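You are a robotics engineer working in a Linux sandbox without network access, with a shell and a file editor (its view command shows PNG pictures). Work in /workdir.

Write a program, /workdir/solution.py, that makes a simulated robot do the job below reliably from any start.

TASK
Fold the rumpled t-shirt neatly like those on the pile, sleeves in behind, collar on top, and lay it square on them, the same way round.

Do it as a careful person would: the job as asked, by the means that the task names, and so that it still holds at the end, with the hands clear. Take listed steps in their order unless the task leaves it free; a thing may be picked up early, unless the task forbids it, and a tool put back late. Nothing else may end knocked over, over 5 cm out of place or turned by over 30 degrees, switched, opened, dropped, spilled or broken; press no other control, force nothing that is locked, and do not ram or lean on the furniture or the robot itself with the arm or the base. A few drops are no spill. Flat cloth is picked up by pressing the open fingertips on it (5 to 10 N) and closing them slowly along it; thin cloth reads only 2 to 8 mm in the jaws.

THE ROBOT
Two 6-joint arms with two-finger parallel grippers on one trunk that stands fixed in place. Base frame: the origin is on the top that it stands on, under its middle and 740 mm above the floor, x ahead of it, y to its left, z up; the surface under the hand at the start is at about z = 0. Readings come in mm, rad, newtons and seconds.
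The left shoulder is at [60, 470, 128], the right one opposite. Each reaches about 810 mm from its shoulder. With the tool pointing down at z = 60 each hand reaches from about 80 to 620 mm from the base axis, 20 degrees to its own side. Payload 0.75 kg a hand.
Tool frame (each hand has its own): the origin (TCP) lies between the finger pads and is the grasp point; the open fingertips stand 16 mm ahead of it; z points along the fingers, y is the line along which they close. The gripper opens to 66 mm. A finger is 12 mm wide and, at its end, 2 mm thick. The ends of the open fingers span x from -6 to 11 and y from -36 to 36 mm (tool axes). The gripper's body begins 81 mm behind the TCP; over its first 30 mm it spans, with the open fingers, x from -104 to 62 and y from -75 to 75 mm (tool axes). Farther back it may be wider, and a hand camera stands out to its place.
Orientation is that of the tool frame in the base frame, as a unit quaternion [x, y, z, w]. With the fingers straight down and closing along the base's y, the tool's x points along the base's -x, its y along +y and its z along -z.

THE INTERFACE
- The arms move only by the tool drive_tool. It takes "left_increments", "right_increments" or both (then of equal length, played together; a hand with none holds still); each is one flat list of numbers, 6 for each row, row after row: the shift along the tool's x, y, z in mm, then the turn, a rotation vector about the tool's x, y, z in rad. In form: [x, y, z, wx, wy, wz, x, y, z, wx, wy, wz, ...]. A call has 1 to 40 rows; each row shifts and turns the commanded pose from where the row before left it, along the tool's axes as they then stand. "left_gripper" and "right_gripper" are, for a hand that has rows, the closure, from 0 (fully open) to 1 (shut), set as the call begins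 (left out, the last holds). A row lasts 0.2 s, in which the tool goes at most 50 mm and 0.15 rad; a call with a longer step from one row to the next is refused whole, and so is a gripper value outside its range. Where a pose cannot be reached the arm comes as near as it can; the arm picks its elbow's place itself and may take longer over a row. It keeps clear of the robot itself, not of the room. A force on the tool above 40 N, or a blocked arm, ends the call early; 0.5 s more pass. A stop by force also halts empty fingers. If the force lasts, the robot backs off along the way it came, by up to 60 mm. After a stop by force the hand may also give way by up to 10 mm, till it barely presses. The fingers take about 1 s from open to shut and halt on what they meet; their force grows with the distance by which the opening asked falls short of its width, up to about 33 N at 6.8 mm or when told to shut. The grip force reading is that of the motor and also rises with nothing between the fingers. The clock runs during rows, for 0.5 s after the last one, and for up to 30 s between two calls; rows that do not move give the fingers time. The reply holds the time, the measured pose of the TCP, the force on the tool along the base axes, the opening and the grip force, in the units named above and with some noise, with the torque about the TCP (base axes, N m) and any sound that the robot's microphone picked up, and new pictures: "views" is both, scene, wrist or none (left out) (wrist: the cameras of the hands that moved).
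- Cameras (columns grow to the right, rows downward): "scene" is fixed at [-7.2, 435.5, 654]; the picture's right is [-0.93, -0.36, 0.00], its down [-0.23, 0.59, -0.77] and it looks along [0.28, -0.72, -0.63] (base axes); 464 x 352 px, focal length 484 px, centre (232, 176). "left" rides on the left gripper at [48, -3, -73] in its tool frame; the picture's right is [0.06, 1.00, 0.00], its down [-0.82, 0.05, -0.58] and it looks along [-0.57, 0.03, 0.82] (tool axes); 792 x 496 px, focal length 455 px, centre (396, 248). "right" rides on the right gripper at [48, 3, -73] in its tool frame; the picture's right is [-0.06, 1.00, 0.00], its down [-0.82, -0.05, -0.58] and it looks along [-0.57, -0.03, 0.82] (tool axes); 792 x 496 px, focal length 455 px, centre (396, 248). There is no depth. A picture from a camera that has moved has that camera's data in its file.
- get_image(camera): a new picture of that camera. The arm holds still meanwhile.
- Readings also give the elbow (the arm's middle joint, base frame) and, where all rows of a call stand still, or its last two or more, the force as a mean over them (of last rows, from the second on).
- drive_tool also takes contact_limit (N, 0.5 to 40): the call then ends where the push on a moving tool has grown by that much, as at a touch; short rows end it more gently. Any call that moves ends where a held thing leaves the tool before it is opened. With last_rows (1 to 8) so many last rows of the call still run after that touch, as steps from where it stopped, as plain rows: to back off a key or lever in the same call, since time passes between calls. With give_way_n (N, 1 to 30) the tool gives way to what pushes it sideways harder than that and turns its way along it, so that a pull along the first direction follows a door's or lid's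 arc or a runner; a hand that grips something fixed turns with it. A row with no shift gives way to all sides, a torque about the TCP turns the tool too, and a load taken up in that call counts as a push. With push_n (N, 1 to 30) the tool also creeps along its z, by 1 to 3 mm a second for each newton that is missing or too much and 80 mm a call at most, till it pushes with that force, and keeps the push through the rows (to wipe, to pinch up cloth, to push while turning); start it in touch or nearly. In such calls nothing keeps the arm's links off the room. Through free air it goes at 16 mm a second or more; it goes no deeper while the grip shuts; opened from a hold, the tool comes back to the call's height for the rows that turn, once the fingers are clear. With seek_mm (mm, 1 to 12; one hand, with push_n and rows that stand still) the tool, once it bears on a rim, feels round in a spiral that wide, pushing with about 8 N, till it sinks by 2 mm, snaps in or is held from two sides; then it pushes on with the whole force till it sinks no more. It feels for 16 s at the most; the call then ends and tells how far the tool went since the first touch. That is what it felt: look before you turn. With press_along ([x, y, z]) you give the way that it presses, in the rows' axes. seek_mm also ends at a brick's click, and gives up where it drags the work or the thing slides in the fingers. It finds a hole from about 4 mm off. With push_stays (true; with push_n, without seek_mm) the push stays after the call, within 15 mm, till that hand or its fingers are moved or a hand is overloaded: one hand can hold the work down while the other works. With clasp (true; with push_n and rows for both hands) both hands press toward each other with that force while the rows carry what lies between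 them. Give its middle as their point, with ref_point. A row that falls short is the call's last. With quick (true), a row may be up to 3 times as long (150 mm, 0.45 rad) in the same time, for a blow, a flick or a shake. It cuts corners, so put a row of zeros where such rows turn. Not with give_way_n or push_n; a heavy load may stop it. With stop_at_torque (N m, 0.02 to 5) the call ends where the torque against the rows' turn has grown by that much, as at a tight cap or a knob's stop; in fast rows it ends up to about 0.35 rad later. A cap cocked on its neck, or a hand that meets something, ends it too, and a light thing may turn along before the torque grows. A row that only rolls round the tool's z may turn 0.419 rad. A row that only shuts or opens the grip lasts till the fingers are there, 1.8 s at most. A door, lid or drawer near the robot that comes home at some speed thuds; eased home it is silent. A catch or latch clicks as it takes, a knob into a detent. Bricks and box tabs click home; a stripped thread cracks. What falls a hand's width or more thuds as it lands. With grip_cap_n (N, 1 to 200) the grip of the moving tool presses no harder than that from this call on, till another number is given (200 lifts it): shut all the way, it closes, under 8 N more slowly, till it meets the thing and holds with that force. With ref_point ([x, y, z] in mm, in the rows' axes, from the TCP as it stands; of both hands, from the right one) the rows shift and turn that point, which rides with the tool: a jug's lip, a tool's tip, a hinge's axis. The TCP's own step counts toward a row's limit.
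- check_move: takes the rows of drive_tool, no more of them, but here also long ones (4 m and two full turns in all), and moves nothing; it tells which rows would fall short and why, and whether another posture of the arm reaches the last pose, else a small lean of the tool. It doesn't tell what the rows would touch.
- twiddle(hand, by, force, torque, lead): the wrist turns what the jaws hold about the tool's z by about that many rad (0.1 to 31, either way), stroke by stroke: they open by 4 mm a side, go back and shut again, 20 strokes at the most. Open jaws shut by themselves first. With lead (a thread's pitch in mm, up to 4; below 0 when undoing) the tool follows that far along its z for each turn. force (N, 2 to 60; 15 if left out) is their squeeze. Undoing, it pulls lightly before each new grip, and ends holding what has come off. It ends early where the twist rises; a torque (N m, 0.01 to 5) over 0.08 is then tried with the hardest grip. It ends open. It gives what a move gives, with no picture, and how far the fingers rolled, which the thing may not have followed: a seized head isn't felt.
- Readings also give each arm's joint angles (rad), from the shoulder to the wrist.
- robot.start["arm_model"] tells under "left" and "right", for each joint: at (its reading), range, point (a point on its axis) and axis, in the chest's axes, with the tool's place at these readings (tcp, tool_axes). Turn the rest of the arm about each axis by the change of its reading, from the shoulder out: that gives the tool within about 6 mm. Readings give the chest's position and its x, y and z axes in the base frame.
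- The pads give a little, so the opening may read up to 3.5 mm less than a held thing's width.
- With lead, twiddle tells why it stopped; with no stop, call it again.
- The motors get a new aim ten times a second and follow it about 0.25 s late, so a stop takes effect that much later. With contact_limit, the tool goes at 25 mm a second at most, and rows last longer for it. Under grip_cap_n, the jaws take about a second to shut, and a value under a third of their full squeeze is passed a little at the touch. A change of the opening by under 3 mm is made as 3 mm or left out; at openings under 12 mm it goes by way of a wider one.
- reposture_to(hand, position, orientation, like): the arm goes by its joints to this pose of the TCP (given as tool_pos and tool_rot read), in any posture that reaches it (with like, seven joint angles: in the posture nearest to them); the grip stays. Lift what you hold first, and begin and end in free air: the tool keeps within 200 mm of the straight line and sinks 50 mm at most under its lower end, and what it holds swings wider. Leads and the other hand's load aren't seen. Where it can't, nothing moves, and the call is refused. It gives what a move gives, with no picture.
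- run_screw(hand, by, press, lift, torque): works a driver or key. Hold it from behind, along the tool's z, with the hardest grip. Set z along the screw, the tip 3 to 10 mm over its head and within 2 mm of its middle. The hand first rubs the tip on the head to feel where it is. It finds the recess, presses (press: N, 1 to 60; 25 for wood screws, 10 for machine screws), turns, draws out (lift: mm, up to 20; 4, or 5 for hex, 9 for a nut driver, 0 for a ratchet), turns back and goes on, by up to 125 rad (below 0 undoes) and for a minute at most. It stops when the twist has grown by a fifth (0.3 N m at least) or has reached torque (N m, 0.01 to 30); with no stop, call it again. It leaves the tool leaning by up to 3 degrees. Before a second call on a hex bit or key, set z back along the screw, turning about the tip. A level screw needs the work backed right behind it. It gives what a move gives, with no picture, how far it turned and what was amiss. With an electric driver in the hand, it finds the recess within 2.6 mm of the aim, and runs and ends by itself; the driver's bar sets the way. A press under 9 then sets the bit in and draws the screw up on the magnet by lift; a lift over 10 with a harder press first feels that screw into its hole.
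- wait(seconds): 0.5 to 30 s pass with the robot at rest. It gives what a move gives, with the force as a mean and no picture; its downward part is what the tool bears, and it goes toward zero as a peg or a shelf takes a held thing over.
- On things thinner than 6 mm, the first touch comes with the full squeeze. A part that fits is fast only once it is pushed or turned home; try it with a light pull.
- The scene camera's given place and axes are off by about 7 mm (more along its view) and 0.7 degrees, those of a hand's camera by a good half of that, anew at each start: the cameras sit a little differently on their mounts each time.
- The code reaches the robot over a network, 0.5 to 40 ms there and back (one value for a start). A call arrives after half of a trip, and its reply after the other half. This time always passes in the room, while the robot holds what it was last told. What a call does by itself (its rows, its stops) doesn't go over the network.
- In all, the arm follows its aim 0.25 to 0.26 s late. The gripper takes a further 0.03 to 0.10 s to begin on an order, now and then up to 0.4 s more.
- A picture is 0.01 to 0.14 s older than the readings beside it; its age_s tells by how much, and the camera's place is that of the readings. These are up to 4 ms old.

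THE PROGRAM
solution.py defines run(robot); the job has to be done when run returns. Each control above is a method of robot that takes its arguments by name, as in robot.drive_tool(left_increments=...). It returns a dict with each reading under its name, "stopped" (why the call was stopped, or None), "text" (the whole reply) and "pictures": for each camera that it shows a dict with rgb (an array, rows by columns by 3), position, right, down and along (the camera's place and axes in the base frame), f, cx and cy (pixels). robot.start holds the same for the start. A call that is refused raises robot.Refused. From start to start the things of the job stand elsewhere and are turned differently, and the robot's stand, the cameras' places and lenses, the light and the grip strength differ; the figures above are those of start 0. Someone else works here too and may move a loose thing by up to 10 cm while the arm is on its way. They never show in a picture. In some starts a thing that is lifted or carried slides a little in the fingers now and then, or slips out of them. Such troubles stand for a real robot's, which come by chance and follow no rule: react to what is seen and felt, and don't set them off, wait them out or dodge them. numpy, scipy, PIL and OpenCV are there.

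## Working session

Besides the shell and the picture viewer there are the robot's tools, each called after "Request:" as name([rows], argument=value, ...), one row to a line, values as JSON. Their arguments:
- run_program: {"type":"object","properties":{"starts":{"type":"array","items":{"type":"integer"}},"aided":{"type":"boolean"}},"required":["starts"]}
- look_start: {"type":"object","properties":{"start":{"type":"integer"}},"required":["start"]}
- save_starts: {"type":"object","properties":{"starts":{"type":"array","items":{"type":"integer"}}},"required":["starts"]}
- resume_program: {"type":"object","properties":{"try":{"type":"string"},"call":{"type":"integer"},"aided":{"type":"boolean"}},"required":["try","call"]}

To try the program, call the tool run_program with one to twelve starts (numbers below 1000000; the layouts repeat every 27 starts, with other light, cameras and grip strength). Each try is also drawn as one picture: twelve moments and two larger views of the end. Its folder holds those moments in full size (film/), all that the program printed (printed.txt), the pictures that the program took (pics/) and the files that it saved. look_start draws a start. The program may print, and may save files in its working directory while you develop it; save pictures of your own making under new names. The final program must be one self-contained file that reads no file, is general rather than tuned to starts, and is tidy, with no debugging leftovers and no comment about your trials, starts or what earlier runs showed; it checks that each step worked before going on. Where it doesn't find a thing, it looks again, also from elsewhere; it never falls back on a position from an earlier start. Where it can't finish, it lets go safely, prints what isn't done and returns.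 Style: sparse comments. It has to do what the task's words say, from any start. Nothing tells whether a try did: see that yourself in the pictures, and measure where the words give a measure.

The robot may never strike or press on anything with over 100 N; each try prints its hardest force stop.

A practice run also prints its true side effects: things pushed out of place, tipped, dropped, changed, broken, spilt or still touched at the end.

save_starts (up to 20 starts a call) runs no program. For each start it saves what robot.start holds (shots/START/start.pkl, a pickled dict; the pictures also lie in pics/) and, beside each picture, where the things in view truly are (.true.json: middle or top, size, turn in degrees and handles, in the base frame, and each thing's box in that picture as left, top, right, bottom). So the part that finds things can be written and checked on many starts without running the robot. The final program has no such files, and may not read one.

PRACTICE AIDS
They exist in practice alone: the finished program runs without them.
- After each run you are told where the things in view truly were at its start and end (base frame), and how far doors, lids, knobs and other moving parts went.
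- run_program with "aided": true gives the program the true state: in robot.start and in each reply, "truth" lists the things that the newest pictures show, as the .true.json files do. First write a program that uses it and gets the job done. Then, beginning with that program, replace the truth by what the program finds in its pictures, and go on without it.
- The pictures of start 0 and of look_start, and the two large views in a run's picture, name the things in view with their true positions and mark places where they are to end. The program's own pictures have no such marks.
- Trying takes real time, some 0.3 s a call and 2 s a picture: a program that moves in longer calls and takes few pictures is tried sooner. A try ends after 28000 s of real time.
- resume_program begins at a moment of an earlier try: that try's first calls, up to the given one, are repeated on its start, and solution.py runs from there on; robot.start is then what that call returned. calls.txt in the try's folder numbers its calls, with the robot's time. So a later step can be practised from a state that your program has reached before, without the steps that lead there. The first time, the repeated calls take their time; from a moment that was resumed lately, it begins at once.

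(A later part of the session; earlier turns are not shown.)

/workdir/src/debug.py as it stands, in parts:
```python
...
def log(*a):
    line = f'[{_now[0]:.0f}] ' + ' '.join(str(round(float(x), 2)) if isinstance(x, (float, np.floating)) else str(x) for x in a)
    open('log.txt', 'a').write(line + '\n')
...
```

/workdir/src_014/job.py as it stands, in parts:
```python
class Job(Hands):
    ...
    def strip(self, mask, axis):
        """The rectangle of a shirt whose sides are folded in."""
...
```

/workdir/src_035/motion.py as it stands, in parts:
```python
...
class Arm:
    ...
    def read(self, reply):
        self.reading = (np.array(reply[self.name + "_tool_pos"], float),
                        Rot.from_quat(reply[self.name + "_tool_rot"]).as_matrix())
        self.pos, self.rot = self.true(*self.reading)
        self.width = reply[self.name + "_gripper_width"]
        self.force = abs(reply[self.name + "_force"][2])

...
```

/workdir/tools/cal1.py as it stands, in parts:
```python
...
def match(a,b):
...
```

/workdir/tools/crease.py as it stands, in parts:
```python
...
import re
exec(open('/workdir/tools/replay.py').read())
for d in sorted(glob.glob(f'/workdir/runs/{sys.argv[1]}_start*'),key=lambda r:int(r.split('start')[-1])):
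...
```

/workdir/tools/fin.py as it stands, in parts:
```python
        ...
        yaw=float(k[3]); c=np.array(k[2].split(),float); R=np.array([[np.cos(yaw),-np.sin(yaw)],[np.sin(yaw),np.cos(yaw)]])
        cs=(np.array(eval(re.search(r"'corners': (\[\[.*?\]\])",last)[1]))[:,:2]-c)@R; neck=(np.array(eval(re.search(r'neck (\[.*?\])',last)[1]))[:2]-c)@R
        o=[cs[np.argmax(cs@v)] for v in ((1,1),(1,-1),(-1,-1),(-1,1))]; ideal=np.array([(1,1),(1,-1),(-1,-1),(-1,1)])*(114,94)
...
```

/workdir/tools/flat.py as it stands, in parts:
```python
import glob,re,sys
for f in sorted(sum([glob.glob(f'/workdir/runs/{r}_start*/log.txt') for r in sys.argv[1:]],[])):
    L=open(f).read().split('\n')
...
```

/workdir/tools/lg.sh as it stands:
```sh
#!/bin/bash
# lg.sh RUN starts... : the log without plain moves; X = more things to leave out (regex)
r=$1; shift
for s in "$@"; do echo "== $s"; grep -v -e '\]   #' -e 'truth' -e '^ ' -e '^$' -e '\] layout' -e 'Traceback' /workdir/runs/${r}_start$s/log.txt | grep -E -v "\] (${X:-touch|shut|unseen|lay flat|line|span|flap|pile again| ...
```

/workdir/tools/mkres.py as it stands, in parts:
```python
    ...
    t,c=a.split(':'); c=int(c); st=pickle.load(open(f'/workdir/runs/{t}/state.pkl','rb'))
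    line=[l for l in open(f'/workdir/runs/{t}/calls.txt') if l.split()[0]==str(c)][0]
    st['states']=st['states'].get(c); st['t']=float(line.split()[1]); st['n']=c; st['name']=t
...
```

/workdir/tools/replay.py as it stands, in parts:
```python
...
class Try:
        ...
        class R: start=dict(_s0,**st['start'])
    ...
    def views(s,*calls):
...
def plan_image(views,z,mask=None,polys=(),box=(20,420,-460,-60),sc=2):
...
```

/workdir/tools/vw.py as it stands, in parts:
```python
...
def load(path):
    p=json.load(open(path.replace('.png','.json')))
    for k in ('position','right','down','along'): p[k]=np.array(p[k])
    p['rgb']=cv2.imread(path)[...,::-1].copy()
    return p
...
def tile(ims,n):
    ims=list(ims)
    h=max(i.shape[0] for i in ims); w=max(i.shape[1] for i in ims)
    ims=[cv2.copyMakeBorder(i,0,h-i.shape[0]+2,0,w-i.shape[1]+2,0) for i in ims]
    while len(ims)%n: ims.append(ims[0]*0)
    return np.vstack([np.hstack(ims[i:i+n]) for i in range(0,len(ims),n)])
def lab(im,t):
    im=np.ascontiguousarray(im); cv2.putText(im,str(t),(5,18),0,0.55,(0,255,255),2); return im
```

Request:
run_program(starts=[112,113,114,115,116,117,118,119,120,121,122,123], aided=true)

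```text
start 112: the program ran to its end; ended at 560 s after 237 calls; force stops 0; side effects: class tee is still touched; picture: runs/036_start112/film.png
truly, at the start (base frame, mm): orange t-shirt middle [295.0, 59.0, 26.0], its own corners (two of the hem, then the upper outer ends) [[313.0, 56.0, 1.0], [270.0, 107.0, 1.0], [243.0, 139.0, 5.0], [372.0, -2.0, 1.0]], the middle of its top edge [275.0, 173.0, 1.0], 24% lying open; folded orange t-shirt middle [215.0, -231.0, 31.0], turned -69.0 degrees; folded orange t-shirt middle [228.0, -233.0, 10.0], turned -72.0 degrees
truly, at the end (base frame, mm): orange t-shirt middle [353.0, 224.0, 5.0], its own corners (two of the hem, then the upper outer ends) [[478.0, 7.0, 2.0], [300.0, -4.0, 7.0], [382.0, 344.0, 8.0], [556.0, 331.0, 3.0]], the middle of its top edge [319.0, 418.0, 2.0], 75% lying open; folded orange t-shirt middle [228.0, -233.0, 10.0], turned -72.0 degrees; folded orange t-shirt middle [215.0, -231.0, 31.0], turned -69.0 degrees
ended TimeUp

start 113: the program ran to its end; ended at 560 s after 228 calls; force stops 0; side effects: none; picture: runs/036_start113/film.png
truly, at the start (base frame, mm): orange t-shirt middle [170.0, -52.0, 26.0], its own corners (two of the hem, then the upper outer ends) [[186.0, -62.0, 1.0], [164.0, 1.0, 1.0], [149.0, 41.0, 5.0], [221.0, -137.0, 1.0]], the middle of its top edge [192.0, 61.0, 1.0], 24% lying open; folded orange t-shirt middle [281.0, -337.0, 31.0], turned -88.0 degrees; folded orange t-shirt middle [292.0, -344.0, 10.0], turned -91.0 degrees
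truly, at the end (base frame, mm): orange t-shirt middle [351.0, 223.0, 5.0], its own corners (two of the hem, then the upper outer ends) [[471.0, -3.0, 2.0], [299.0, -3.0, 7.0], [382.0, 346.0, 13.0], [554.0, 327.0, 1.0]], the middle of its top edge [319.0, 421.0, 2.0], 74% lying open; folded orange t-shirt middle [281.0, -337.0, 31.0], turned -88.0 degrees; folded orange t-shirt middle [292.0, -344.0, 10.0], turned -91.0 degrees
ended TimeUp

start 114: the program ran to its end; ended at 564 s after 242 calls; force stops 0; side effects: class tee is still touched; picture: runs/036_start114/film.png
truly, at the start (base frame, mm): orange t-shirt middle [178.0, 59.0, 26.0], its own corners (two of the hem, then the upper outer ends) [[195.0, 51.0, 1.0], [166.0, 112.0, 1.0], [148.0, 149.0, 5.0], [237.0, -20.0, 1.0]], the middle of its top edge [188.0, 174.0, 1.0], 24% lying open; folded orange t-shirt middle [234.0, -166.0, 31.0], turned -61.0 degrees; folded orange t-shirt middle [246.0, -171.0, 10.0], turned -63.0 degrees
truly, at the end (base frame, mm): orange t-shirt middle [388.0, 309.0, 20.0], its own corners (two of the hem, then the upper outer ends) [[358.0, 275.0, 31.0], [303.0, 84.0, 2.0], [346.0, 271.0, 5.0], [472.0, 547.0, 36.0]], the middle of its top edge [404.0, 301.0, 27.0], 40% lying open
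ended TimeUp

start 115: the program ran to its end; ended at 259 s after 110 calls; force stops 0; side effects: none; picture: runs/036_start115/film.png
truly, at the start (base frame, mm): orange t-shirt middle [254.0, 144.0, 26.0], its own corners (two of the hem, then the upper outer ends) [[272.0, 139.0, 1.0], [235.0, 194.0, 1.0], [212.0, 229.0, 5.0], [324.0, 74.0, 1.0]], the middle of its top edge [248.0, 259.0, 1.0], 24% lying open; folded orange t-shirt middle [122.0, -178.0, 31.0], turned -83.0 degrees; folded orange t-shirt middle [135.0, -180.0, 10.0], turned -85.0 degrees
truly, at the end (base frame, mm): orange t-shirt middle [115.0, -182.0, 57.0], its own corners (two of the hem, then the upper outer ends) [[185.0, -113.0, 49.0], [191.0, -199.0, 50.0], [128.0, -219.0, 51.0], [74.0, -149.0, 50.0]], the middle of its top edge [230.0, -166.0, 43.0], 30% lying open

start 116: the program ran to its end; ended at 564 s after 239 calls; force stops 0; side effects: none; picture: runs/036_start116/film.png
truly, at the start (base frame, mm): orange t-shirt middle [265.0, 38.0, 26.0], its own corners (two of the hem, then the upper outer ends) [[284.0, 34.0, 1.0], [242.0, 86.0, 1.0], [216.0, 119.0, 5.0], [340.0, -26.0, 1.0]], the middle of its top edge [250.0, 152.0, 1.0], 24% lying open; folded orange t-shirt middle [308.0, -294.0, 31.0], turned -119.0 degrees; folded orange t-shirt middle [312.0, -301.0, 10.0], turned -121.0 degrees
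truly, at the end (base frame, mm): orange t-shirt middle [348.0, 225.0, 4.0], its own corners (two of the hem, then the upper outer ends) [[195.0, -5.0, 2.0], [493.0, 15.0, 11.0], [572.0, 334.0, 8.0], [300.0, 337.0, 7.0]], the middle of its top edge [334.0, 423.0, 2.0], 87% lying open; folded orange t-shirt middle [308.0, -294.0, 31.0], turned -119.0 degrees; folded orange t-shirt middle [312.0, -301.0, 10.0], turned -121.0 degrees
ended TimeUp

start 117: the program ran to its end; ended at 561 s after 239 calls; force stops 0; side effects: none; picture: runs/036_start117/film.png
truly, at the start (base frame, mm): orange t-shirt middle [248.0, -20.0, 26.0], its own corners (two of the hem, then the upper outer ends) [[265.0, -29.0, 1.0], [239.0, 33.0, 1.0], [222.0, 72.0, 5.0], [303.0, -102.0, 1.0]], the middle of its top edge [264.0, 94.0, 1.0], 24% lying open; folded orange t-shirt middle [144.0, -256.0, 31.0], turned -93.0 degrees
truly, at the end (base frame, mm): orange t-shirt middle [318.0, 111.0, 7.0], its own corners (two of the hem, then the upper outer ends) [[547.0, 89.0, 15.0], [519.0, 16.0, 16.0], [216.0, 207.0, 13.0], [197.0, 74.0, 21.0]], the middle of its top edge [131.0, 168.0, 2.0], 49% lying open; folded orange t-shirt middle [144.0, -256.0, 31.0], turned -93.0 degrees; folded orange t-shirt middle [154.0, -267.0, 10.0], turned -96.0 degrees
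ended TimeUp

start 118: the program ran to its end; ended at 251 s after 111 calls; force stops 0; side effects: none; picture: runs/036_start118/film.png
truly, at the start (base frame, mm): orange t-shirt middle [263.0, 116.0, 26.0], its own corners (two of the hem, then the upper outer ends) [[280.0, 109.0, 1.0], [248.0, 167.0, 1.0], [227.0, 204.0, 5.0], [327.0, 40.0, 1.0]], the middle of its top edge [266.0, 231.0, 1.0], 24% lying open; folded orange t-shirt middle [270.0, -272.0, 31.0], turned -71.0 degrees; folded orange t-shirt middle [283.0, -273.0, 10.0], turned -74.0 degrees
truly, at the end (base frame, mm): orange t-shirt middle [259.0, -277.0, 58.0], its own corners (two of the hem, then the upper outer ends) [[303.0, -214.0, 54.0], [333.0, -275.0, 54.0], [274.0, -338.0, 60.0], [229.0, -230.0, 53.0]], the middle of its top edge [369.0, -220.0, 43.0], 30% lying open; folded orange t-shirt middle [270.0, -263.0, 31.0], turned -70.0 degrees; folded orange t-shirt middle [283.0, -266.0, 10.0], turned -73.0 degrees

start 119: the program ran to its end; ended at 306 s after 132 calls; force stops 0; side effects: none; picture: runs/036_start119/film.png
truly, at the start (base frame, mm): orange t-shirt middle [241.0, -20.0, 26.0], its own corners (two of the hem, then the upper outer ends) [[255.0, -32.0, 1.0], [244.0, 34.0, 1.0], [237.0, 75.0, 5.0], [276.0, -112.0, 1.0]], the middle of its top edge [283.0, 88.0, 1.0], 24% lying open; folded orange t-shirt middle [295.0, -307.0, 31.0], turned -81.0 degrees; folded orange t-shirt middle [309.0, -307.0, 10.0], turned -83.0 degrees
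truly, at the end (base frame, mm): orange t-shirt middle [280.0, -314.0, 57.0], its own corners (two of the hem, then the upper outer ends) [[353.0, -260.0, 53.0], [358.0, -312.0, 49.0], [255.0, -365.0, 50.0], [277.0, -248.0, 58.0]], the middle of its top edge [403.0, -299.0, 43.0], 30% lying open; folded orange t-shirt middle [296.0, -304.0, 31.0], turned -80.0 degrees; folded orange t-shirt middle [309.0, -304.0, 10.0], turned -83.0 degrees

start 120: the program ran to its end; ended at 561 s after 235 calls; force stops 0; side effects: class tee is still touched; picture: runs/036_start120/film.png
truly, at the start (base frame, mm): orange t-shirt middle [173.0, 64.0, 26.0], its own corners (two of the hem, then the upper outer ends) [[187.0, 51.0, 1.0], [178.0, 118.0, 1.0], [172.0, 159.0, 5.0], [205.0, -29.0, 1.0]], the middle of its top edge [218.0, 170.0, 1.0], 24% lying open; folded orange t-shirt middle [210.0, -279.0, 31.0], turned -101.0 degrees; folded orange t-shirt middle [219.0, -293.0, 10.0], turned -103.0 degrees
truly, at the end (base frame, mm): orange t-shirt middle [377.0, 207.0, 9.0], its own corners (two of the hem, then the upper outer ends) [[252.0, 340.0, 2.0], [237.0, 58.0, 2.0], [472.0, -16.0, 9.0], [460.0, 460.0, 5.0]], the middle of its top edge [502.0, 208.0, 2.0], 66% lying open; folded orange t-shirt middle [210.0, -279.0, 31.0], turned -101.0 degrees; folded orange t-shirt middle [219.0, -293.0, 10.0], turned -103.0 degrees
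ended TimeUp

start 121: the program ran to its end; ended at 561 s after 240 calls; force stops 0; side effects: class tee is still touched; picture: runs/036_start121/film.png
truly, at the start (base frame, mm): orange t-shirt middle [242.0, 137.0, 26.0], its own corners (two of the hem, then the upper outer ends) [[256.0, 124.0, 1.0], [248.0, 191.0, 1.0], [242.0, 232.0, 5.0], [273.0, 43.0, 1.0]], the middle of its top edge [288.0, 243.0, 1.0], 24% lying open; folded orange t-shirt middle [227.0, -234.0, 31.0], turned -114.0 degrees; folded orange t-shirt middle [232.0, -240.0, 10.0], turned -117.0 degrees
truly, at the end (base frame, mm): orange t-shirt middle [368.0, 329.0, 14.0], its own corners (two of the hem, then the upper outer ends) [[330.0, 97.0, 11.0], [389.0, 192.0, 5.0], [456.0, 402.0, 1.0], [247.0, 297.0, 1.0]], the middle of its top edge [403.0, 502.0, 12.0], 37% lying open; folded orange t-shirt middle [227.0, -234.0, 31.0], turned -114.0 degrees; folded orange t-shirt middle [232.0, -240.0, 10.0], turned -117.0 degrees
ended TimeUp

start 122: the program ran to its end; ended at 560 s after 234 calls; force stops 0; side effects: class tee is still touched; picture: runs/036_start122/film.png
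truly, at the start (base frame, mm): orange t-shirt middle [265.0, 102.0, 26.0], its own corners (two of the hem, then the upper outer ends) [[284.0, 104.0, 1.0], [229.0, 142.0, 1.0], [195.0, 166.0, 5.0], [356.0, 62.0, 1.0]], the middle of its top edge [218.0, 207.0, 1.0], 24% lying open; folded orange t-shirt middle [186.0, -212.0, 31.0], turned -115.0 degrees; folded orange t-shirt middle [191.0, -218.0, 10.0], turned -118.0 degrees
truly, at the end (base frame, mm): orange t-shirt middle [411.0, 150.0, 7.0], its own corners (two of the hem, then the upper outer ends) [[327.0, 20.0, 2.0], [554.0, 22.0, 6.0], [635.0, 298.0, 4.0], [192.0, 151.0, 4.0]], the middle of its top edge [373.0, 325.0, 2.0], 77% lying open; folded orange t-shirt middle [186.0, -212.0, 31.0], turned -115.0 degrees; folded orange t-shirt middle [191.0, -218.0, 10.0], turned -118.0 degrees
ended TimeUp

start 123: the program ran to its end; ended at 564 s after 242 calls; force stops 0; side effects: none; picture: runs/036_start123/film.png
truly, at the start (base frame, mm): orange t-shirt middle [272.0, 152.0, 26.0], its own corners (two of the hem, then the upper outer ends) [[288.0, 142.0, 1.0], [265.0, 205.0, 1.0], [250.0, 244.0, 5.0], [324.0, 68.0, 1.0]], the middle of its top edge [293.0, 265.0, 1.0], 24% lying open; folded orange t-shirt middle [213.0, -181.0, 31.0], turned -69.0 degrees; folded orange t-shirt middle [226.0, -183.0, 10.0], turned -71.0 degrees
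truly, at the end (base frame, mm): orange t-shirt middle [324.0, 108.0, 8.0], its own corners (two of the hem, then the upper outer ends) [[552.0, 88.0, 24.0], [518.0, 1.0, 9.0], [255.0, 185.0, 12.0], [204.0, 90.0, 25.0]], the middle of its top edge [131.0, 156.0, 2.0], 51% lying open
ended TimeUp
```

```bash
cd /workdir; W=150 X='touch|shut|unseen|lay flat|line|span|pile again|VARY|survey|no plan|as held|at |along|lay from|gap' tools/lg.sh 036 112 113 114 115 116 117 118 119 120 121 122 123 | grep -v -e '\] shirt' -e ENDED
```

```text
== 112
[187] flap left 144.04
[187] flap right 44.82
[213] strip 425.6 173.27 1.6 [321.35533059 211.71044384] [170, 174, 176, 176, 178, 176, 174, 174, 172, 170, 170, 166, 162, 162]
[224] slid [1. 3. 3.] [-4. -1. 12.]
[232] strip 426.07 176.56 2.83 [328.90145561 105.55182175] [185, 187, 185, 185, 184, 180, 178, 175, 175, 173, 170, 168, 166, 164]
[258] packet 228.43 216.54 -0.36 [202, 203, 216, 217, 217, 216, 217, 217, 217, 219, 217, 212, 209, 190]
[258] TROUBLE Trouble("the folded shirt has not the pile's width") 
[553] flap left 153.3
[553] flap right 65.06
<run_path>.TimeUp
== 113
[157] flap left 153.91
[157] flap right 51.1
[184] strip 427.37 178.22 1.59 [331.55244444 209.55405486] [178, 180, 178, 178, 180, 178, 178, 178, 176, 178, 178, 178, 178, 178]
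[195] slid [0. 4. 2.] [-5. -1. 9.]
[203] strip 429.14 180.1 2.81 [332.45661665 101.77018011] [182, 185, 185, 182, 182, 181, 180, 180, 178, 178, 180, 180, 180, 178]
[230] packet 227.07 208.81 -0.36 [194, 198, 200, 203, 206, 208, 210, 213, 215, 217, 216, 216, 214, 207]
[230] TROUBLE Trouble("the folded shirt has not the pile's width") 
<run_path>.TimeUp
== 114
[176] flap left 152.33
[176] flap right 52.33
[197] strip 427.8 176.07 1.56 [334.76152469 213.74197111] [170, 174, 178, 176, 176, 176, 178, 178, 178, 176, 176, 178, 176, 178]
[209] slid [ 1. 5. -2.] [-3. 1. 14.]
[215] strip 428.54 179.41 2.84 [333.73511297 104.15019029] [189, 192, 190, 188, 184, 180, 180, 178, 177, 177, 176, 178, 179, 178]
[241] packet 227.11 206.96 -0.34 [198, 200, 202, 205, 207, 208, 211, 211, 211, 210, 210, 207, 204, 203]
[241] TROUBLE Trouble("the folded shirt has not the pile's width") 
[420] flap left 144.46
[420] flap right 64.88
[446] strip 422.96 176.08 1.56 [332.80022405 212.97996006] [178, 178, 178, 176, 176, 178, 178, 176, 176, 172, 172, 170, 170, 170]
[457] slid [ 2. 4. -2.] [-5. -0. 15.]
[463] strip 423.37 178.46 2.82 [332.46624943 101.5705721 ] [180, 184, 182, 181, 180, 180, 178, 178, 177, 173, 173, 175, 173, 171]
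[489] packet 231.0 223.56 -0.27 [201, 207, 214, 218, 222, 225, 228, 231, 230, 230, 226, 225, 217, 209]
[489] TROUBLE Trouble("the folded shirt has not the pile's width") 
<run_path>.Trouble: there is no way to take the shirt
During handling of the above exception, another exception occurred:
<run_path>.TimeUp
== 115
[155] flap left 142.39
[155] flap right 44.86
[181] strip 426.85 171.2 1.6 [330.3611132 210.65650634] [170, 174, 174, 174, 174, 174, 174, 170, 172, 170, 168, 168, 166, 164]
[192] slid [-0. 3. 5.] [-5. -2. 13.]
[201] strip 426.86 174.04 2.83 [331.5104061 104.60296467] [180, 184, 184, 182, 179, 178, 175, 173, 172, 171, 169, 169, 168, 165]
[227] packet 224.71 201.87 -0.27 [195, 195, 195, 198, 201, 202, 205, 205, 206, 207, 209, 206, 200, 191]
[256] pile [ 121.10502732 -177.48332804] 0.15 218.4 179.0 37.0
[256] print [ -5.48861795 -11.99399957] [-12.32382362 -12.43103512] 0.04 0.0 64.0 28.0
[256] DONE None
== 116
[145] flap left 149.59
[145] flap right 45.87
[166] strip 418.6 171.34 1.6 [325.27849023 213.05832263] [158, 166, 172, 174, 176, 176, 176, 176, 172, 168, 170, 168, 166, 168]
[178] slid [1. 2. 2.] [-5. -1. 14.]
[187] strip 424.3 172.77 2.82 [333.68217431 105.91214163] [169, 173, 180, 178, 177, 177, 176, 175, 172, 171, 170, 170, 168, 168]
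[212] packet 230.71 199.42 -0.31 [191, 195, 196, 199, 200, 206, 210, 211, 211, 206, 203, 197, 190, 186]
[212] TROUBLE Trouble("the folded shirt has not the pile's width") 
<run_path>.TimeUp
== 117
[155] flap left 153.15
[155] flap right 48.82
[177] strip 428.68 180.14 1.59 [337.44370316 210.94418728] [172, 178, 180, 182, 182, 182, 184, 182, 180, 178, 180, 178, 178, 178]
[188] slid [2. 4. 3.] [-5. -2. 13.]
[196] strip 430.95 185.11 2.82 [333.78441672 104.40608927] [187, 190, 190, 188, 188, 187, 185, 185, 182, 181, 180, 179, 179, 182]
[222] packet 227.08 211.75 -0.3 [204, 206, 209, 210, 211, 212, 212, 212, 214, 216, 219, 219, 214, 208]
[222] TROUBLE Trouble("the folded shirt has not the pile's width") 
[522] flap left 153.58
[522] flap right 55.69
[548] strip 425.86 169.01 1.57 [336.88434086 212.99159038] [158, 160, 166, 170, 172, 172, 170, 166, 168, 168, 168, 170, 170, 170]
[559] slid [3. 4. 2.] [-4. -0. 12.]
<run_path>.TimeUp
== 118
[148] flap left 146.35
[148] flap right 55.16
[173] strip 428.29 166.45 1.61 [321.99287188 215.79727528] [167, 166, 166, 166, 170, 172, 171, 168, 168, 166, 166, 164, 163, 162]
[185] slid [1. 4. 1.] [-6. -1. 13.]
[194] strip 430.13 171.68 2.84 [330.67090938 104.95632463] [182, 177, 176, 175, 176, 175, 174, 170, 168, 167, 166, 165, 162, 160]
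[220] packet 223.33 188.89 -0.32 [183, 182, 185, 185, 184, 186, 188, 190, 192, 194, 194, 196, 195, 192]
[249] pile [ 264.87105989 -269.43932108] 0.35 218.4 178.0 37.0
[249] print [ -6.27783058 -14.93439529] [-13.20184413 -8.666403 ] 0.09 0.06 73.0 34.0
[249] DONE None
== 119
[202] flap left 136.76
[202] flap right 58.14
[227] strip 421.24 166.26 1.6 [318.36510138 216.65095171] [154, 162, 162, 164, 164, 166, 168, 166, 168, 166, 166, 166, 168, 166]
[239] slid [2. 4. 4.] [-2. -1. 13.]
[247] strip 423.43 167.82 2.81 [335.19147789 107.14315156] [168, 173, 170, 168, 166, 168, 168, 168, 168, 167, 167, 168, 168, 167]
[274] packet 229.13 199.52 -0.28 [181, 186, 191, 196, 198, 201, 204, 206, 207, 205, 203, 201, 197, 195]
[303] pile [ 288.81684416 -306.62860973] 0.18 219.2 178.0 37.0
[303] print [-18.85802989 -29.53607517] [-22.66132357 -25.38826792] -0.01 -0.04 76.0 37.0
[303] DONE None
== 120
[157] flap left 155.38
[157] flap right 48.49
[179] strip 419.17 172.09 1.59 [328.74031822 211.49123593] [170, 162, 166, 166, 170, 174, 178, 178, 176, 172, 172, 172, 172, 170]
[190] slid [ 4. 4. -1.] [-4. 0. 10.]
[197] strip 422.57 178.51 2.83 [333.73454133 103.14955725] [187, 178, 179, 180, 180, 180, 181, 180, 176, 173, 172, 171, 171, 168]
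[223] packet 226.99 218.16 -0.38 [196, 199, 204, 207, 213, 217, 224, 228, 231, 231, 230, 227, 219, 214]
[223] TROUBLE Trouble("the folded shirt has not the pile's width") 
<run_path>.TimeUp
== 121
[146] !!#59 n29 L[251, 397, 32] w4.4 Fz2.5 R[245, 6, 20] w3.2 Fz8.7 {'left hand ou': "row 29 (row 29: the arm would meet the robot's body; short by 14
[154] flap left 148.51
[154] flap right 42.26
[180] strip 427.53 178.14 1.55 [340.9105949 211.36864139] [174, 176, 180, 180, 180, 180, 180, 178, 178, 178, 178, 176, 176, 176]
[192] slid [2. 4. 3.] [-5. -1. 10.]
[200] strip 429.97 180.97 2.84 [331.75360977 105.04112371] [188, 187, 188, 187, 187, 185, 182, 180, 179, 178, 178, 177, 176, 177]
[226] packet 227.4 206.28 -0.32 [195, 196, 195, 199, 209, 211, 210, 208, 208, 206, 208, 206, 203, 199]
[226] TROUBLE Trouble("the folded shirt has not the pile's width") 
[456] !!#191 n29 L[242, 395, 28] w3.5 Fz2.8 R[246, 4, 18] w5.1 Fz6.8 {'left hand ou': "row 29 (row 29: the arm would meet the robot's body; short by 3
[464] flap left 152.21
[464] flap right 55.45
[486] strip 427.95 176.23 1.6 [341.61389058 213.18330298] [174, 174, 178, 180, 178, 178, 178, 176, 176, 174, 174, 174, 176, 176]
[498] slid [2. 5. 3.] [-5. -1. 10.]
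[506] strip 428.93 178.14 2.82 [332.13626289 104.59397326] [185, 185, 184, 182, 182, 180, 179, 177, 176, 175, 175, 177, 175, 177]
[532] packet 229.01 201.86 -0.31 [192, 193, 196, 197, 198, 201, 203, 206, 211, 210, 211, 210, 208, 200]
[532] TROUBLE Trouble("the folded shirt has not the pile's width") 
<run_path>.Trouble: there is no way to take the shirt
During handling of the above exception, another exception occurred:
<run_path>.TimeUp
== 122
[363] flap left 148.73
[363] flap right 71.3
[389] strip 422.95 181.03 1.6 [324.78280651 217.21726272] [164, 178, 186, 190, 190, 188, 182, 182, 182, 180, 178, 176, 176, 172]
[401] slid [2. 4. 2.] [-6. -1. 11.]
[411] strip 420.68 182.27 2.79 [329.75741023 105.82364503] [177, 185, 193, 197, 195, 189, 186, 182, 182, 179, 178, 179, 177, 173]
[437] packet 225.79 212.02 -0.39 [213, 213, 212, 212, 211, 212, 214, 216, 214, 212, 210, 203, 200, 198]
[437] TROUBLE Trouble("the folded shirt has not the pile's width") 
[547] !!#232 n38 L[422, 67, 207] w2.5 Fz-5.1 R[237, 65, 203] w3.2 Fz2.0 {'right hand o': 'row 7 (row 7: the arm would meet the other arm; short by 11.
<run_path>.TimeUp
== 123
[146] flap left 149.33
[146] flap right 56.31
[167] strip 424.87 168.2 1.59 [328.49193706 214.63828225] [162, 166, 168, 168, 170, 170, 168, 168, 170, 168, 168, 168, 170, 168]
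[179] slid [2. 4. 1.] [-5. -0. 12.]
[187] strip 424.78 172.14 2.82 [332.33695206 106.65004756] [178, 180, 178, 176, 175, 172, 172, 172, 172, 170, 171, 173, 172, 170]
[212] packet 229.41 197.14 -0.35 [187, 189, 190, 192, 193, 196, 198, 203, 205, 207, 206, 206, 203, 193]
[241] pile [ 209.64990558 -182.08625498] 0.41 220.6 179.0 37.0
[241] print [-11.55069851 -4.4423963 ] [-21.07764328 -10.10628367] 0.02 0.02 61.0 31.0
[241] check something sticks out at the shirt's fold 16.15 15 FAILS
[241] TROUBLE Trouble("something sticks out at the shirt's fold") 
[518] flap left 148.91
[518] flap right 50.26
[544] strip 425.64 173.16 1.59 [331.48005852 214.46719756] [160, 164, 168, 172, 174, 174, 174, 176, 176, 174, 174, 172, 172, 172]
[556] slid [2. 2. 1.] [-5. -1. 12.]
[564] strip 426.91 177.2 2.82 [332.2651897 105.63967231] [181, 182, 182, 182, 179, 177, 178, 177, 177, 177, 177, 177, 174, 174]
<run_path>.TimeUp
```

```bash
cd /workdir; cat > /tmp/t2.py <<'E'
exec(open('/workdir/tools/replay.py').read())
import re
run=sys.argv[1]; tiles=[]
for d in sorted(glob.glob(f'/workdir/runs/{run}_start*')):
    L=open(d+'/log.txt').read().split('\n'); name=os.path.basename(d); T=Try(name)
    calls=[l for l in open(d+'/calls.txt').read().split('\n') if l.strip()]
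    if not tiles: print(calls[:3], calls[-2:])
    for i,l in enumerate(L):
        if re.match(r'\[\d+\] packet ',l):
            tr=[m for m in L[:i] if 'truth' in m][-1]
            print(name,l[:30],tr[tr.index('top'):][:140])
E
python3 /tmp/t2.py 036; grep -E 'as held|shut|\] at ' runs/036_start120/log.txt | sed -n 8,16p | cut -c1-200
```

```text
['1 0.8 s reposture_to', '2 1.5 s reposture_to', '3 4.7 s drive_tool'] ['236 559.2 s drive_tool', '237 560.1 s drive_tool']
036_start112 [258] packet 228.43 216.54 -0. top 53.0 {'corners': [[399.0, 180.0, 10.0], [335.0, -8.0, 20.0], [529.0, -71.0, 7.0], [590.0, 92.0, 23.0]]}
['1 0.8 s reposture_to', '2 1.6 s reposture_to', '3 4.5 s drive_tool'] ['227 559.1 s drive_tool', '228 560.1 s reposture_to']
036_start113 [230] packet 227.07 208.81 -0. top 50.0 {'corners': [[395.0, 168.0, 15.0], [338.0, -6.0, 21.0], [530.0, -71.0, 17.0], [598.0, 97.0, 29.0]]}
['1 0.8 s reposture_to', '2 1.5 s reposture_to', '3 4.4 s drive_tool'] ['241 555.4 s drive_tool', '242 563.8 s drive_tool']
036_start114 [241] packet 227.11 206.96 -0. top 46.0 {'corners': [[402.0, 191.0, 13.0], [335.0, 8.0, 28.0], [529.0, -65.0, 10.0], [601.0, 106.0, 23.0]]}
036_start114 [489] packet 231.0 223.56 -0.2 top 51.0 {'corners': [[405.0, 184.0, 22.0], [330.0, 15.0, 20.0], [526.0, -61.0, 9.0], [598.0, 99.0, 22.0]]}
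['1 0.8 s reposture_to', '2 1.5 s reposture_to', '3 4.4 s drive_tool'] ['109 256.3 s drive_tool', '110 258.5 s drive_tool']
036_start115 [227] packet 224.71 201.87 -0. top 47.0 {'corners': [[396.0, 180.0, 12.0], [340.0, 0.0, 12.0], [547.0, -49.0, 19.0], [594.0, 100.0, 13.0]]}
['1 0.8 s reposture_to', '2 1.5 s reposture_to', '3 4.5 s drive_tool'] ['238 560.0 s drive_tool', '239 564.1 s drive_tool']
036_start116 [212] packet 230.71 199.42 -0. top 49.0 {'corners': [[403.0, 178.0, 7.0], [343.0, 13.0, 24.0], [547.0, -49.0, 11.0], [599.0, 98.0, 24.0]]}
['1 0.8 s reposture_to', '2 1.5 s reposture_to', '3 4.6 s drive_tool'] ['238 559.8 s drive_tool', '239 561.1 s drive_tool']
036_start117 [222] packet 227.08 211.75 -0. top 50.0 {'corners': [[394.0, 186.0, 19.0], [335.0, 2.0, 13.0], [542.0, -51.0, 24.0], [589.0, 110.0, 11.0]]}
['1 0.8 s reposture_to', '2 1.5 s reposture_to', '3 4.4 s drive_tool'] ['110 248.9 s drive_tool', '111 251.2 s drive_tool']
036_start118 [220] packet 223.33 188.89 -0. top 53.0 {'corners': [[399.0, 180.0, 13.0], [339.0, 16.0, 8.0], [542.0, -57.0, 14.0], [599.0, 104.0, 26.0]]}
['1 0.8 s reposture_to', '2 1.5 s reposture_to', '3 4.5 s drive_tool'] ['131 303.2 s drive_tool', '132 305.8 s drive_tool']
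036_start119 [274] packet 229.13 199.52 -0. top 49.0 {'corners': [[402.0, 172.0, 10.0], [347.0, 14.0, 15.0], [543.0, -60.0, 15.0], [601.0, 103.0, 32.0]]}
['1 0.8 s reposture_to', '2 1.6 s reposture_to', '3 4.5 s drive_tool'] ['234 559.6 s drive_tool', '235 560.9 s drive_tool']
036_start120 [223] packet 226.99 218.16 -0. top 51.0 {'corners': [[400.0, 184.0, 25.0], [336.0, 11.0, 10.0], [534.0, -62.0, 24.0], [601.0, 105.0, 12.0]]}
['1 0.8 s reposture_to', '2 1.5 s reposture_to', '3 4.4 s drive_tool'] ['239 558.5 s drive_tool', '240 560.7 s drive_tool']
036_start121 [226] packet 227.4 206.28 -0.3 top 50.0 {'corners': [[400.0, 183.0, 11.0], [333.0, 7.0, 27.0], [525.0, -58.0, 27.0], [588.0, 103.0, 27.0]]}
036_start121 [532] packet 229.01 201.86 -0. top 53.0 {'corners': [[390.0, 181.0, 11.0], [329.0, 9.0, 15.0], [556.0, -33.0, 9.0], [581.0, 118.0, 20.0]]}
['1 0.8 s reposture_to', '2 1.5 s reposture_to', '3 4.4 s drive_tool'] ['233 554.1 s drive_tool', '234 560.5 s drive_tool']
036_start122 [437] packet 225.79 212.02 -0. top 52.0 {'corners': [[402.0, 201.0, 19.0], [326.0, 4.0, 13.0], [526.0, -56.0, 23.0], [587.0, 105.0, 24.0]]}
['1 0.8 s reposture_to', '2 1.5 s reposture_to', '3 4.4 s drive_tool'] ['241 559.2 s reposture_to', '242 564.1 s drive_tool']
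036_start123 [212] packet 229.41 197.14 -0. top 49.0 {'corners': [[404.0, 177.0, 12.0], [342.0, 8.0, 16.0], [539.0, -54.0, 33.0], [599.0, 108.0, 10.0]]}
[207] as held 3.69 -3.03
[214] at [ 0.  3. -2.] [ -6.  -5. -10.]
[239] shut (array([ 1., -5.,  5.]), 5.9)
[257] shut (array([ 3., -5., -2.]), 2.4)
[281] shut (array([ 2., -0.,  0.]), 3.5)
[300] shut (array([ 5., -5., -1.]), 3.8)
[324] shut (array([ 1., -2.,  1.]), 5.1)
[344] shut (array([2., 4., 0.]), 1.9)
[371] shut (array([ 2.,  0., -0.]), 6.5)
```

```bash
cd /workdir; cat tools/sheet2.py; for s in 112 113 114 120 118; do grep -n -B14 '\] packet ' runs/036_start$s/log.txt | grep -v truth | head -9 | cut -c1-130; ls runs/036_start$s/pics | grep left.png | tr -d '_left.png' | tr '\n' ' '; echo; done
```

```text
"""sheet2.py RUN pattern[,pattern] starts|all [x0 x1 y0 y1 scale ncols]: cropped plan dumps"""
import sys,re; sys.path.insert(0,'/workdir/tools')
from vw import *
runs=sorted(glob.glob(f'/workdir/runs/{sys.argv[1]}_*'),key=lambda r:int(r.split('start')[-1]))
if sys.argv[3]!='all': runs=[r for r in runs if r.split('start')[-1] in sys.argv[3].split(',')]
x0,x1,y0,y1,sc,n=[float(v) for v in sys.argv[4:10]] if len(sys.argv)>4 else (70,640,-80,490,1.1,6)
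ims=[]
for r in runs:
  for pat in sys.argv[2].split(','):
    sl=slice(None)
    if '@' in pat: pat,s=pat.split('@'); sl=slice(*[int(x) if x else None for x in s.split(':')])
    for f in sorted(glob.glob(f'{r}/d*{pat}*.png'))[sl]:
        im=cv2.imread(f); k=im.shape[0]/345
        im=im[int((648-x1)/2*k):int((648-x0)/2*k),int((658-y1)/2*k):int((658-y0)/2*k)]
        ims.append(lab(cv2.resize(im,None,fx=sc/k,fy=sc/k,interpolation=cv2.INTER_CUBIC if sc>k else cv2.INTER_AREA),r.split('start')[-1]+' '+os.path.basename(f)[1:-4]))
cv2.imwrite('/workdir/view/a.png',tile(ims,int(n))); print(len(ims))
258-[249] at [-3. -0. -3.] [-4. -3. -9.]
259-[250]   #106 n1 L[558, 118, 56] w32.4 Fz2.1 R[490, -39, 33] w32.2 Fz2.9  
261-[252]   #107 n3 L[562, 148, 131] w32.4 Fz-5.4 R[484, -69, 111] w32.4 Fz-4.9  
265-[256]   #110 n10 L[253, -91, 375] w66.1 Fz-4.7 R[138, -270, 494] w66.1 Fz-1.5  
267-[256] pile again {'centre': array([ 212.26206048, -227.6377168 ]), 'yaw': 0.39617359797214036, 'length': np.float64(220.4), 'w
268-[258]   #111 n6 L[388, 120, 491] w66.1 Fz6.6 R[316, -67, 490] w66.1 Fz-10.2  
270-[258] unseen 0
271:[258] packet 228.43 216.54 -0.36 [202, 203, 216, 217, 217, 216, 217, 217, 217, 219, 217, 212, 209, 190]
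000 004 006 007 009 011 036 038 052 054 068 082 084 085 099 100 113 124 138 139 140 162 183 185 206 207 219 220 232 233 246 247 259 260 261 273 274 
215-[220] at [-1.  2. -3.] [ -7.  -2. -10.]
216-[222]   #91 n1 L[561, 116, 45] w31.6 Fz0.8 R[497, -58, 44] w32.4 Fz0.0  
218-[224]   #92 n3 L[564, 142, 123] w31.6 Fz-5.6 R[488, -87, 124] w32.4 Fz-5.0  
222-[228]   #95 n10 L[224, -36, 486] w65.6 Fz13.3 R[257, -326, 495] w66.0 Fz-5.9  
224-[228] pile again {'centre': array([ 279.73698785, -333.47883277]), 'yaw': 0.060154556026564165, 'length': np.float64(216.0), '
225-[230]   #96 n7 L[343, 100, 490] w65.6 Fz-7.8 R[368, 13, 394] w66.0 Fz-4.2  
227-[230] unseen 0
228:[230] packet 227.07 208.81 -0.36 [194, 198, 200, 203, 206, 208, 210, 213, 215, 217, 216, 216, 214, 207]
000 004 006 007 009 011 037 051 066 068 082 095 107 121 122 123 145 167 188 209 221 223 235 247 259 260 
245-[232] at [-1.  2. -2.] [ -6.   0. -10.]
246-[234]   #103 n1 L[554, 120, 46] w32.6 Fz-1.1 R[506, -46, 43] w32.6 Fz-0.5  
248-[235]   #104 n3 L[559, 152, 120] w32.6 Fz-4.7 R[497, -75, 118] w32.6 Fz-5.2  
252-[239]   #107 n10 L[157, 166, 504] w66.0 Fz8.0 R[214, -125, 482] w66.0 Fz-6.7  
254-[239] pile again {'centre': array([ 235.04614013, -165.40389797]), 'yaw': 0.5469916059624031, 'length': np.float64(218.0), 'wi
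255-[241]   #108 n5 L[338, 112, 500] w66.0 Fz-14.4 R[313, -68, 494] w66.0 Fz8.5  
257-[241] unseen 0
258:[241] packet 227.11 206.96 -0.34 [198, 200, 202, 205, 207, 208, 211, 211, 211, 210, 210, 207, 204, 203]
--
000 004 006 007 009 011 035 050 064 080 081 095 108 120 133 135 136 158 179 192 204 205 217 229 240 253 254 255 276 
221-[214] at [ 0.  3. -2.] [ -6.  -5. -10.]
222-[215]   #91 n1 L[553, 121, 37] w32.1 Fz1.6 R[499, -44, 40] w32.1 Fz-0.1  
224-[216]   #92 n3 L[560, 151, 113] w32.1 Fz-5.4 R[493, -73, 119] w32.1 Fz-5.2  
228-[221]   #95 n10 L[220, 28, 483] w65.9 Fz3.6 R[145, -230, 498] w65.9 Fz-6.1  
230-[221] pile again {'centre': array([ 207.32536837, -275.59848382]), 'yaw': -0.16774227277136156, 'length': np.float64(216.4), '
231-[223]   #96 n6 L[343, 114, 498] w65.9 Fz-13.8 R[318, -65, 495] w65.9 Fz6.3  
233-[223] unseen 0
234:[223] packet 226.99 218.16 -0.38 [196, 199, 204, 207, 213, 217, 224, 228, 231, 231, 230, 227, 219, 214]
000 004 006 007 009 011 036 051 066 068 082 095 107 121 122 123 145 167 188 210 230 251 272 
223-[211] at [-2. -2. -2.] [-4. -2. -9.]
224-[213]   #92 n1 L[560, 110, 60] w31.8 Fz1.9 R[508, -41, 41] w32.2 Fz-0.1  
226-[214]   #93 n3 L[562, 143, 136] w31.8 Fz-4.0 R[501, -68, 120] w32.2 Fz-4.8  
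230-[218]   #96 n10 L[208, -7, 490] w65.9 Fz-4.1 R[167, -210, 490] w65.9 Fz-4.1  
232-[218] pile again {'centre': array([ 264.87105989, -269.43932108]), 'yaw': 0.3504103835924499, 'length': np.float64(218.4), 'wi
233-[220]   #97 n5 L[339, 104, 495] w65.9 Fz1.4 R[316, -63, 492] w65.9 Fz-10.3  
235-[220] unseen 0
236:[220] packet 223.33 188.89 -0.32 [183, 182, 185, 185, 184, 186, 188, 190, 192, 194, 194, 196, 195, 192]
000 004 006 007 009 011 035 049 064 066 080 093 106 120 121 136 
```

```bash
cd /workdir; cat >> tools/replay.py <<'E'
import re
def looks(T,pattern):
    """picture number of the last look before each log line that matches"""
    L=open(T.dir+'/log.txt').read().split('\n'); pos={}
    for c in T.calls:
        f=f'{T.dir}/pics/{c:03d}_right.json'
        if os.path.exists(f):
            p=json.load(open(f)); t,M=T.mount['right']; g=lambda *k:[p[x] for x in k if x in p][0]
            p=load(f[:-4]+'png'); Q=np.column_stack([p['right'],p['down'],p['along']])@M.T; pos[c]=p['position']-Q@t
    out=[]
    for i,l in enumerate(L):
        if re.match(r'\[\d+\] '+pattern,l):
            m=[m for m in L[:i] if re.search(r'#\d+ n\d+ .*R\[',m)][-1]; n=int(re.search(r'#(\d+)',m)[1]); r=np.array(eval(re.search(r'R(\[.*?\])',m)[1]))
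            out.append((min([c for c in pos if c>=n],key=lambda c:np.linalg.norm(pos[c]-r)+0.02*(c-n)),i,L))
    return out
E
cat > /tmp/t2.py <<'E'
exec(open('/workdir/tools/replay.py').read())
run=sys.argv[1]; tiles=[]
for d in sorted(glob.glob(f'/workdir/runs/{run}_start*')):
    name=os.path.basename(d); T=Try(name)
    for c,i,L in looks(T,'packet '):
        v=T.views(c); tr=[m for m in L[:i] if 'truth' in m][-1]; cs=np.array(eval(re.search(r"'corners': (\[\[.*?\]\])",tr)[1]))[:,:2]
        t=np.hstack([plan_image([w],30,None,[cs],(300,630,-110,230),1.45) for w in v]); cv2.putText(t,name+' '+L[i].split('[')[-1][:0]+str(max(eval('['+L[i].split('[')[-1]))),(3,14),0,0.5,(0,255,255),1); tiles.append(t)
while len(tiles)%4: tiles.append(tiles[0]*0)
cv2.imwrite('/workdir/view/a.png',np.vstack([np.hstack(tiles[i:i+4]) for i in range(0,len(tiles),4)]))
E
python3 /tmp/t2.py 036
```

```text
(no output)
```

View /workdir/view/a.png

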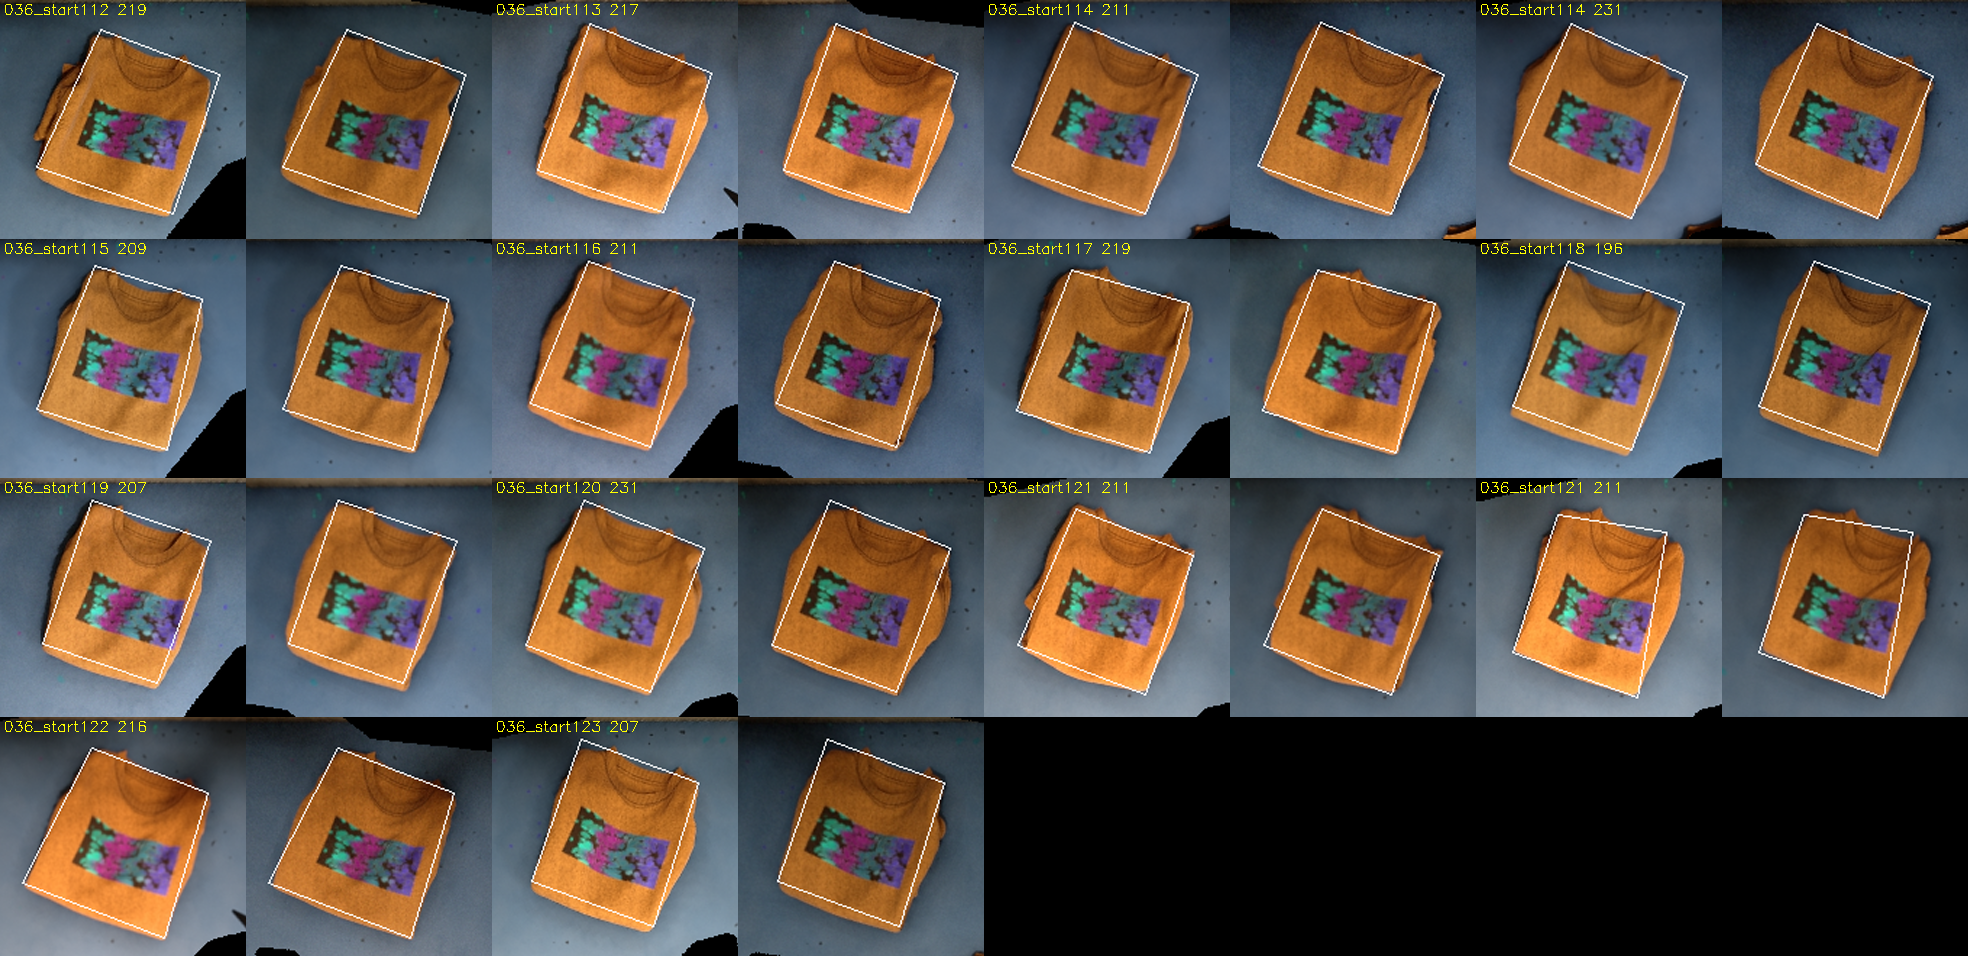

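```bash
cd /workdir; ls runs/036_start113 | grep '^d' | tr '\n' ' '; echo; ls runs/036_start116 | grep '^d' | tr '\n' ' '; echo;  ls runs/036_start120 | grep '^d' | tr '\n' ' '; echo; ls runs/036_start112 | grep '^d' | tr '\n' ' '; cat > tools/seq.py <<'E'
"""seq.py RUN starts [from]: tip/laid/side/shoulder/line dumps in order"""
import sys,re; sys.path.insert(0,'/workdir/tools')
from vw import *
ims=[]
for s in sys.argv[2].split(','):
    fs=sorted(glob.glob(f'/workdir/runs/{sys.argv[1]}_start{s}/d*.png')); k=[i for i,f in enumerate(fs) if 'turned' in f or 'done' in f]
    if len(sys.argv)<=3: fs=fs[k[0]+1:]
    for f in fs:
        if not re.search('tip|laid|side|shoulder|line',f): continue
        im=cv2.imread(f); im=im[int((648-640)/2):int((648-90)/2),int((658-600)/2):int((658+80)/2)]
        ims.append(lab(cv2.resize(im,None,fx=0.58,fy=0.58,interpolation=cv2.INTER_AREA),s+' '+os.path.basename(f)[1:-4]))
cv2.imwrite('/workdir/view/a.png',tile(ims,10)); print(len(ims))
E
python3 tools/seq.py 036 113,116,120,112
```

```text
d00_look.png d01_tip.png d02_laid.png d03_look.png d04_side.png d05_look.png d06_shoulder.png d07_look.png d08_line.png d09_half.png d10_strip.png d11_turned.png d12_look.png d13_tip.png d14_laid.png d15_look.png d16_tip.png d17_laid.png d18_look.png d19_tip.png d20_laid.png d21_look.png d22_tip.png d23_laid.png d24_look.png d25_side.png d26_look.png d27_shoulder.png d28_look.png d29_shoulder.png d30_look.png d31_shoulder.png d32_look.png d33_line.png 
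d00_look.png d01_tip.png d02_laid.png d03_look.png d04_side.png d05_look.png d06_shoulder.png d07_look.png d08_line.png d09_half.png d10_strip.png d11_turned.png d12_look.png d13_tip.png d14_laid.png d15_look.png d16_tip.png d17_laid.png d18_look.png d19_tip.png d20_laid.png d21_look.png d22_tip.png d23_laid.png d24_look.png d25_tip.png d26_laid.png d27_look.png d28_side.png d29_look.png d30_side.png d31_look.png d32_shoulder.png d33_look.png d34_shoulder.png d35_look.png d36_line.png 
d00_look.png d01_tip.png d02_laid.png d03_look.png d04_side.png d05_look.png d06_shoulder.png d07_look.png d08_line.png d09_half.png d10_strip.png d11_turned.png d12_look.png d13_tip.png d14_laid.png d15_look.png d16_tip.png d17_laid.png d18_look.png d19_tip.png d20_laid.png d21_look.png d22_tip.png d23_laid.png d24_look.png d25_tip.png d26_laid.png d27_look.png d28_tip.png d29_laid.png d30_look.png d31_tip.png d32_laid.png d33_look.png d34_side.png 
d00_look.png d01_tip.png d02_laid.png d03_look.png d04_side.png d05_look.png d06_shoulder.png d07_look.png d08_shoulder.png d09_look.png d10_line.png d11_half.png d12_strip.png d13_turned.png d14_look.png d15_tip.png d16_laid.png d17_look.png d18_tip.png d19_laid.png d20_look.png d21_tip.png d22_laid.png d23_look.png d24_side.png d25_side.png d26_look.png d27_side.png d28_look.png d29_shoulder.png d30_shoulder.png d31_side.png d32_look.png d33_shoulder.png d34_look.png d35_line.png d36_half.png 57
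```

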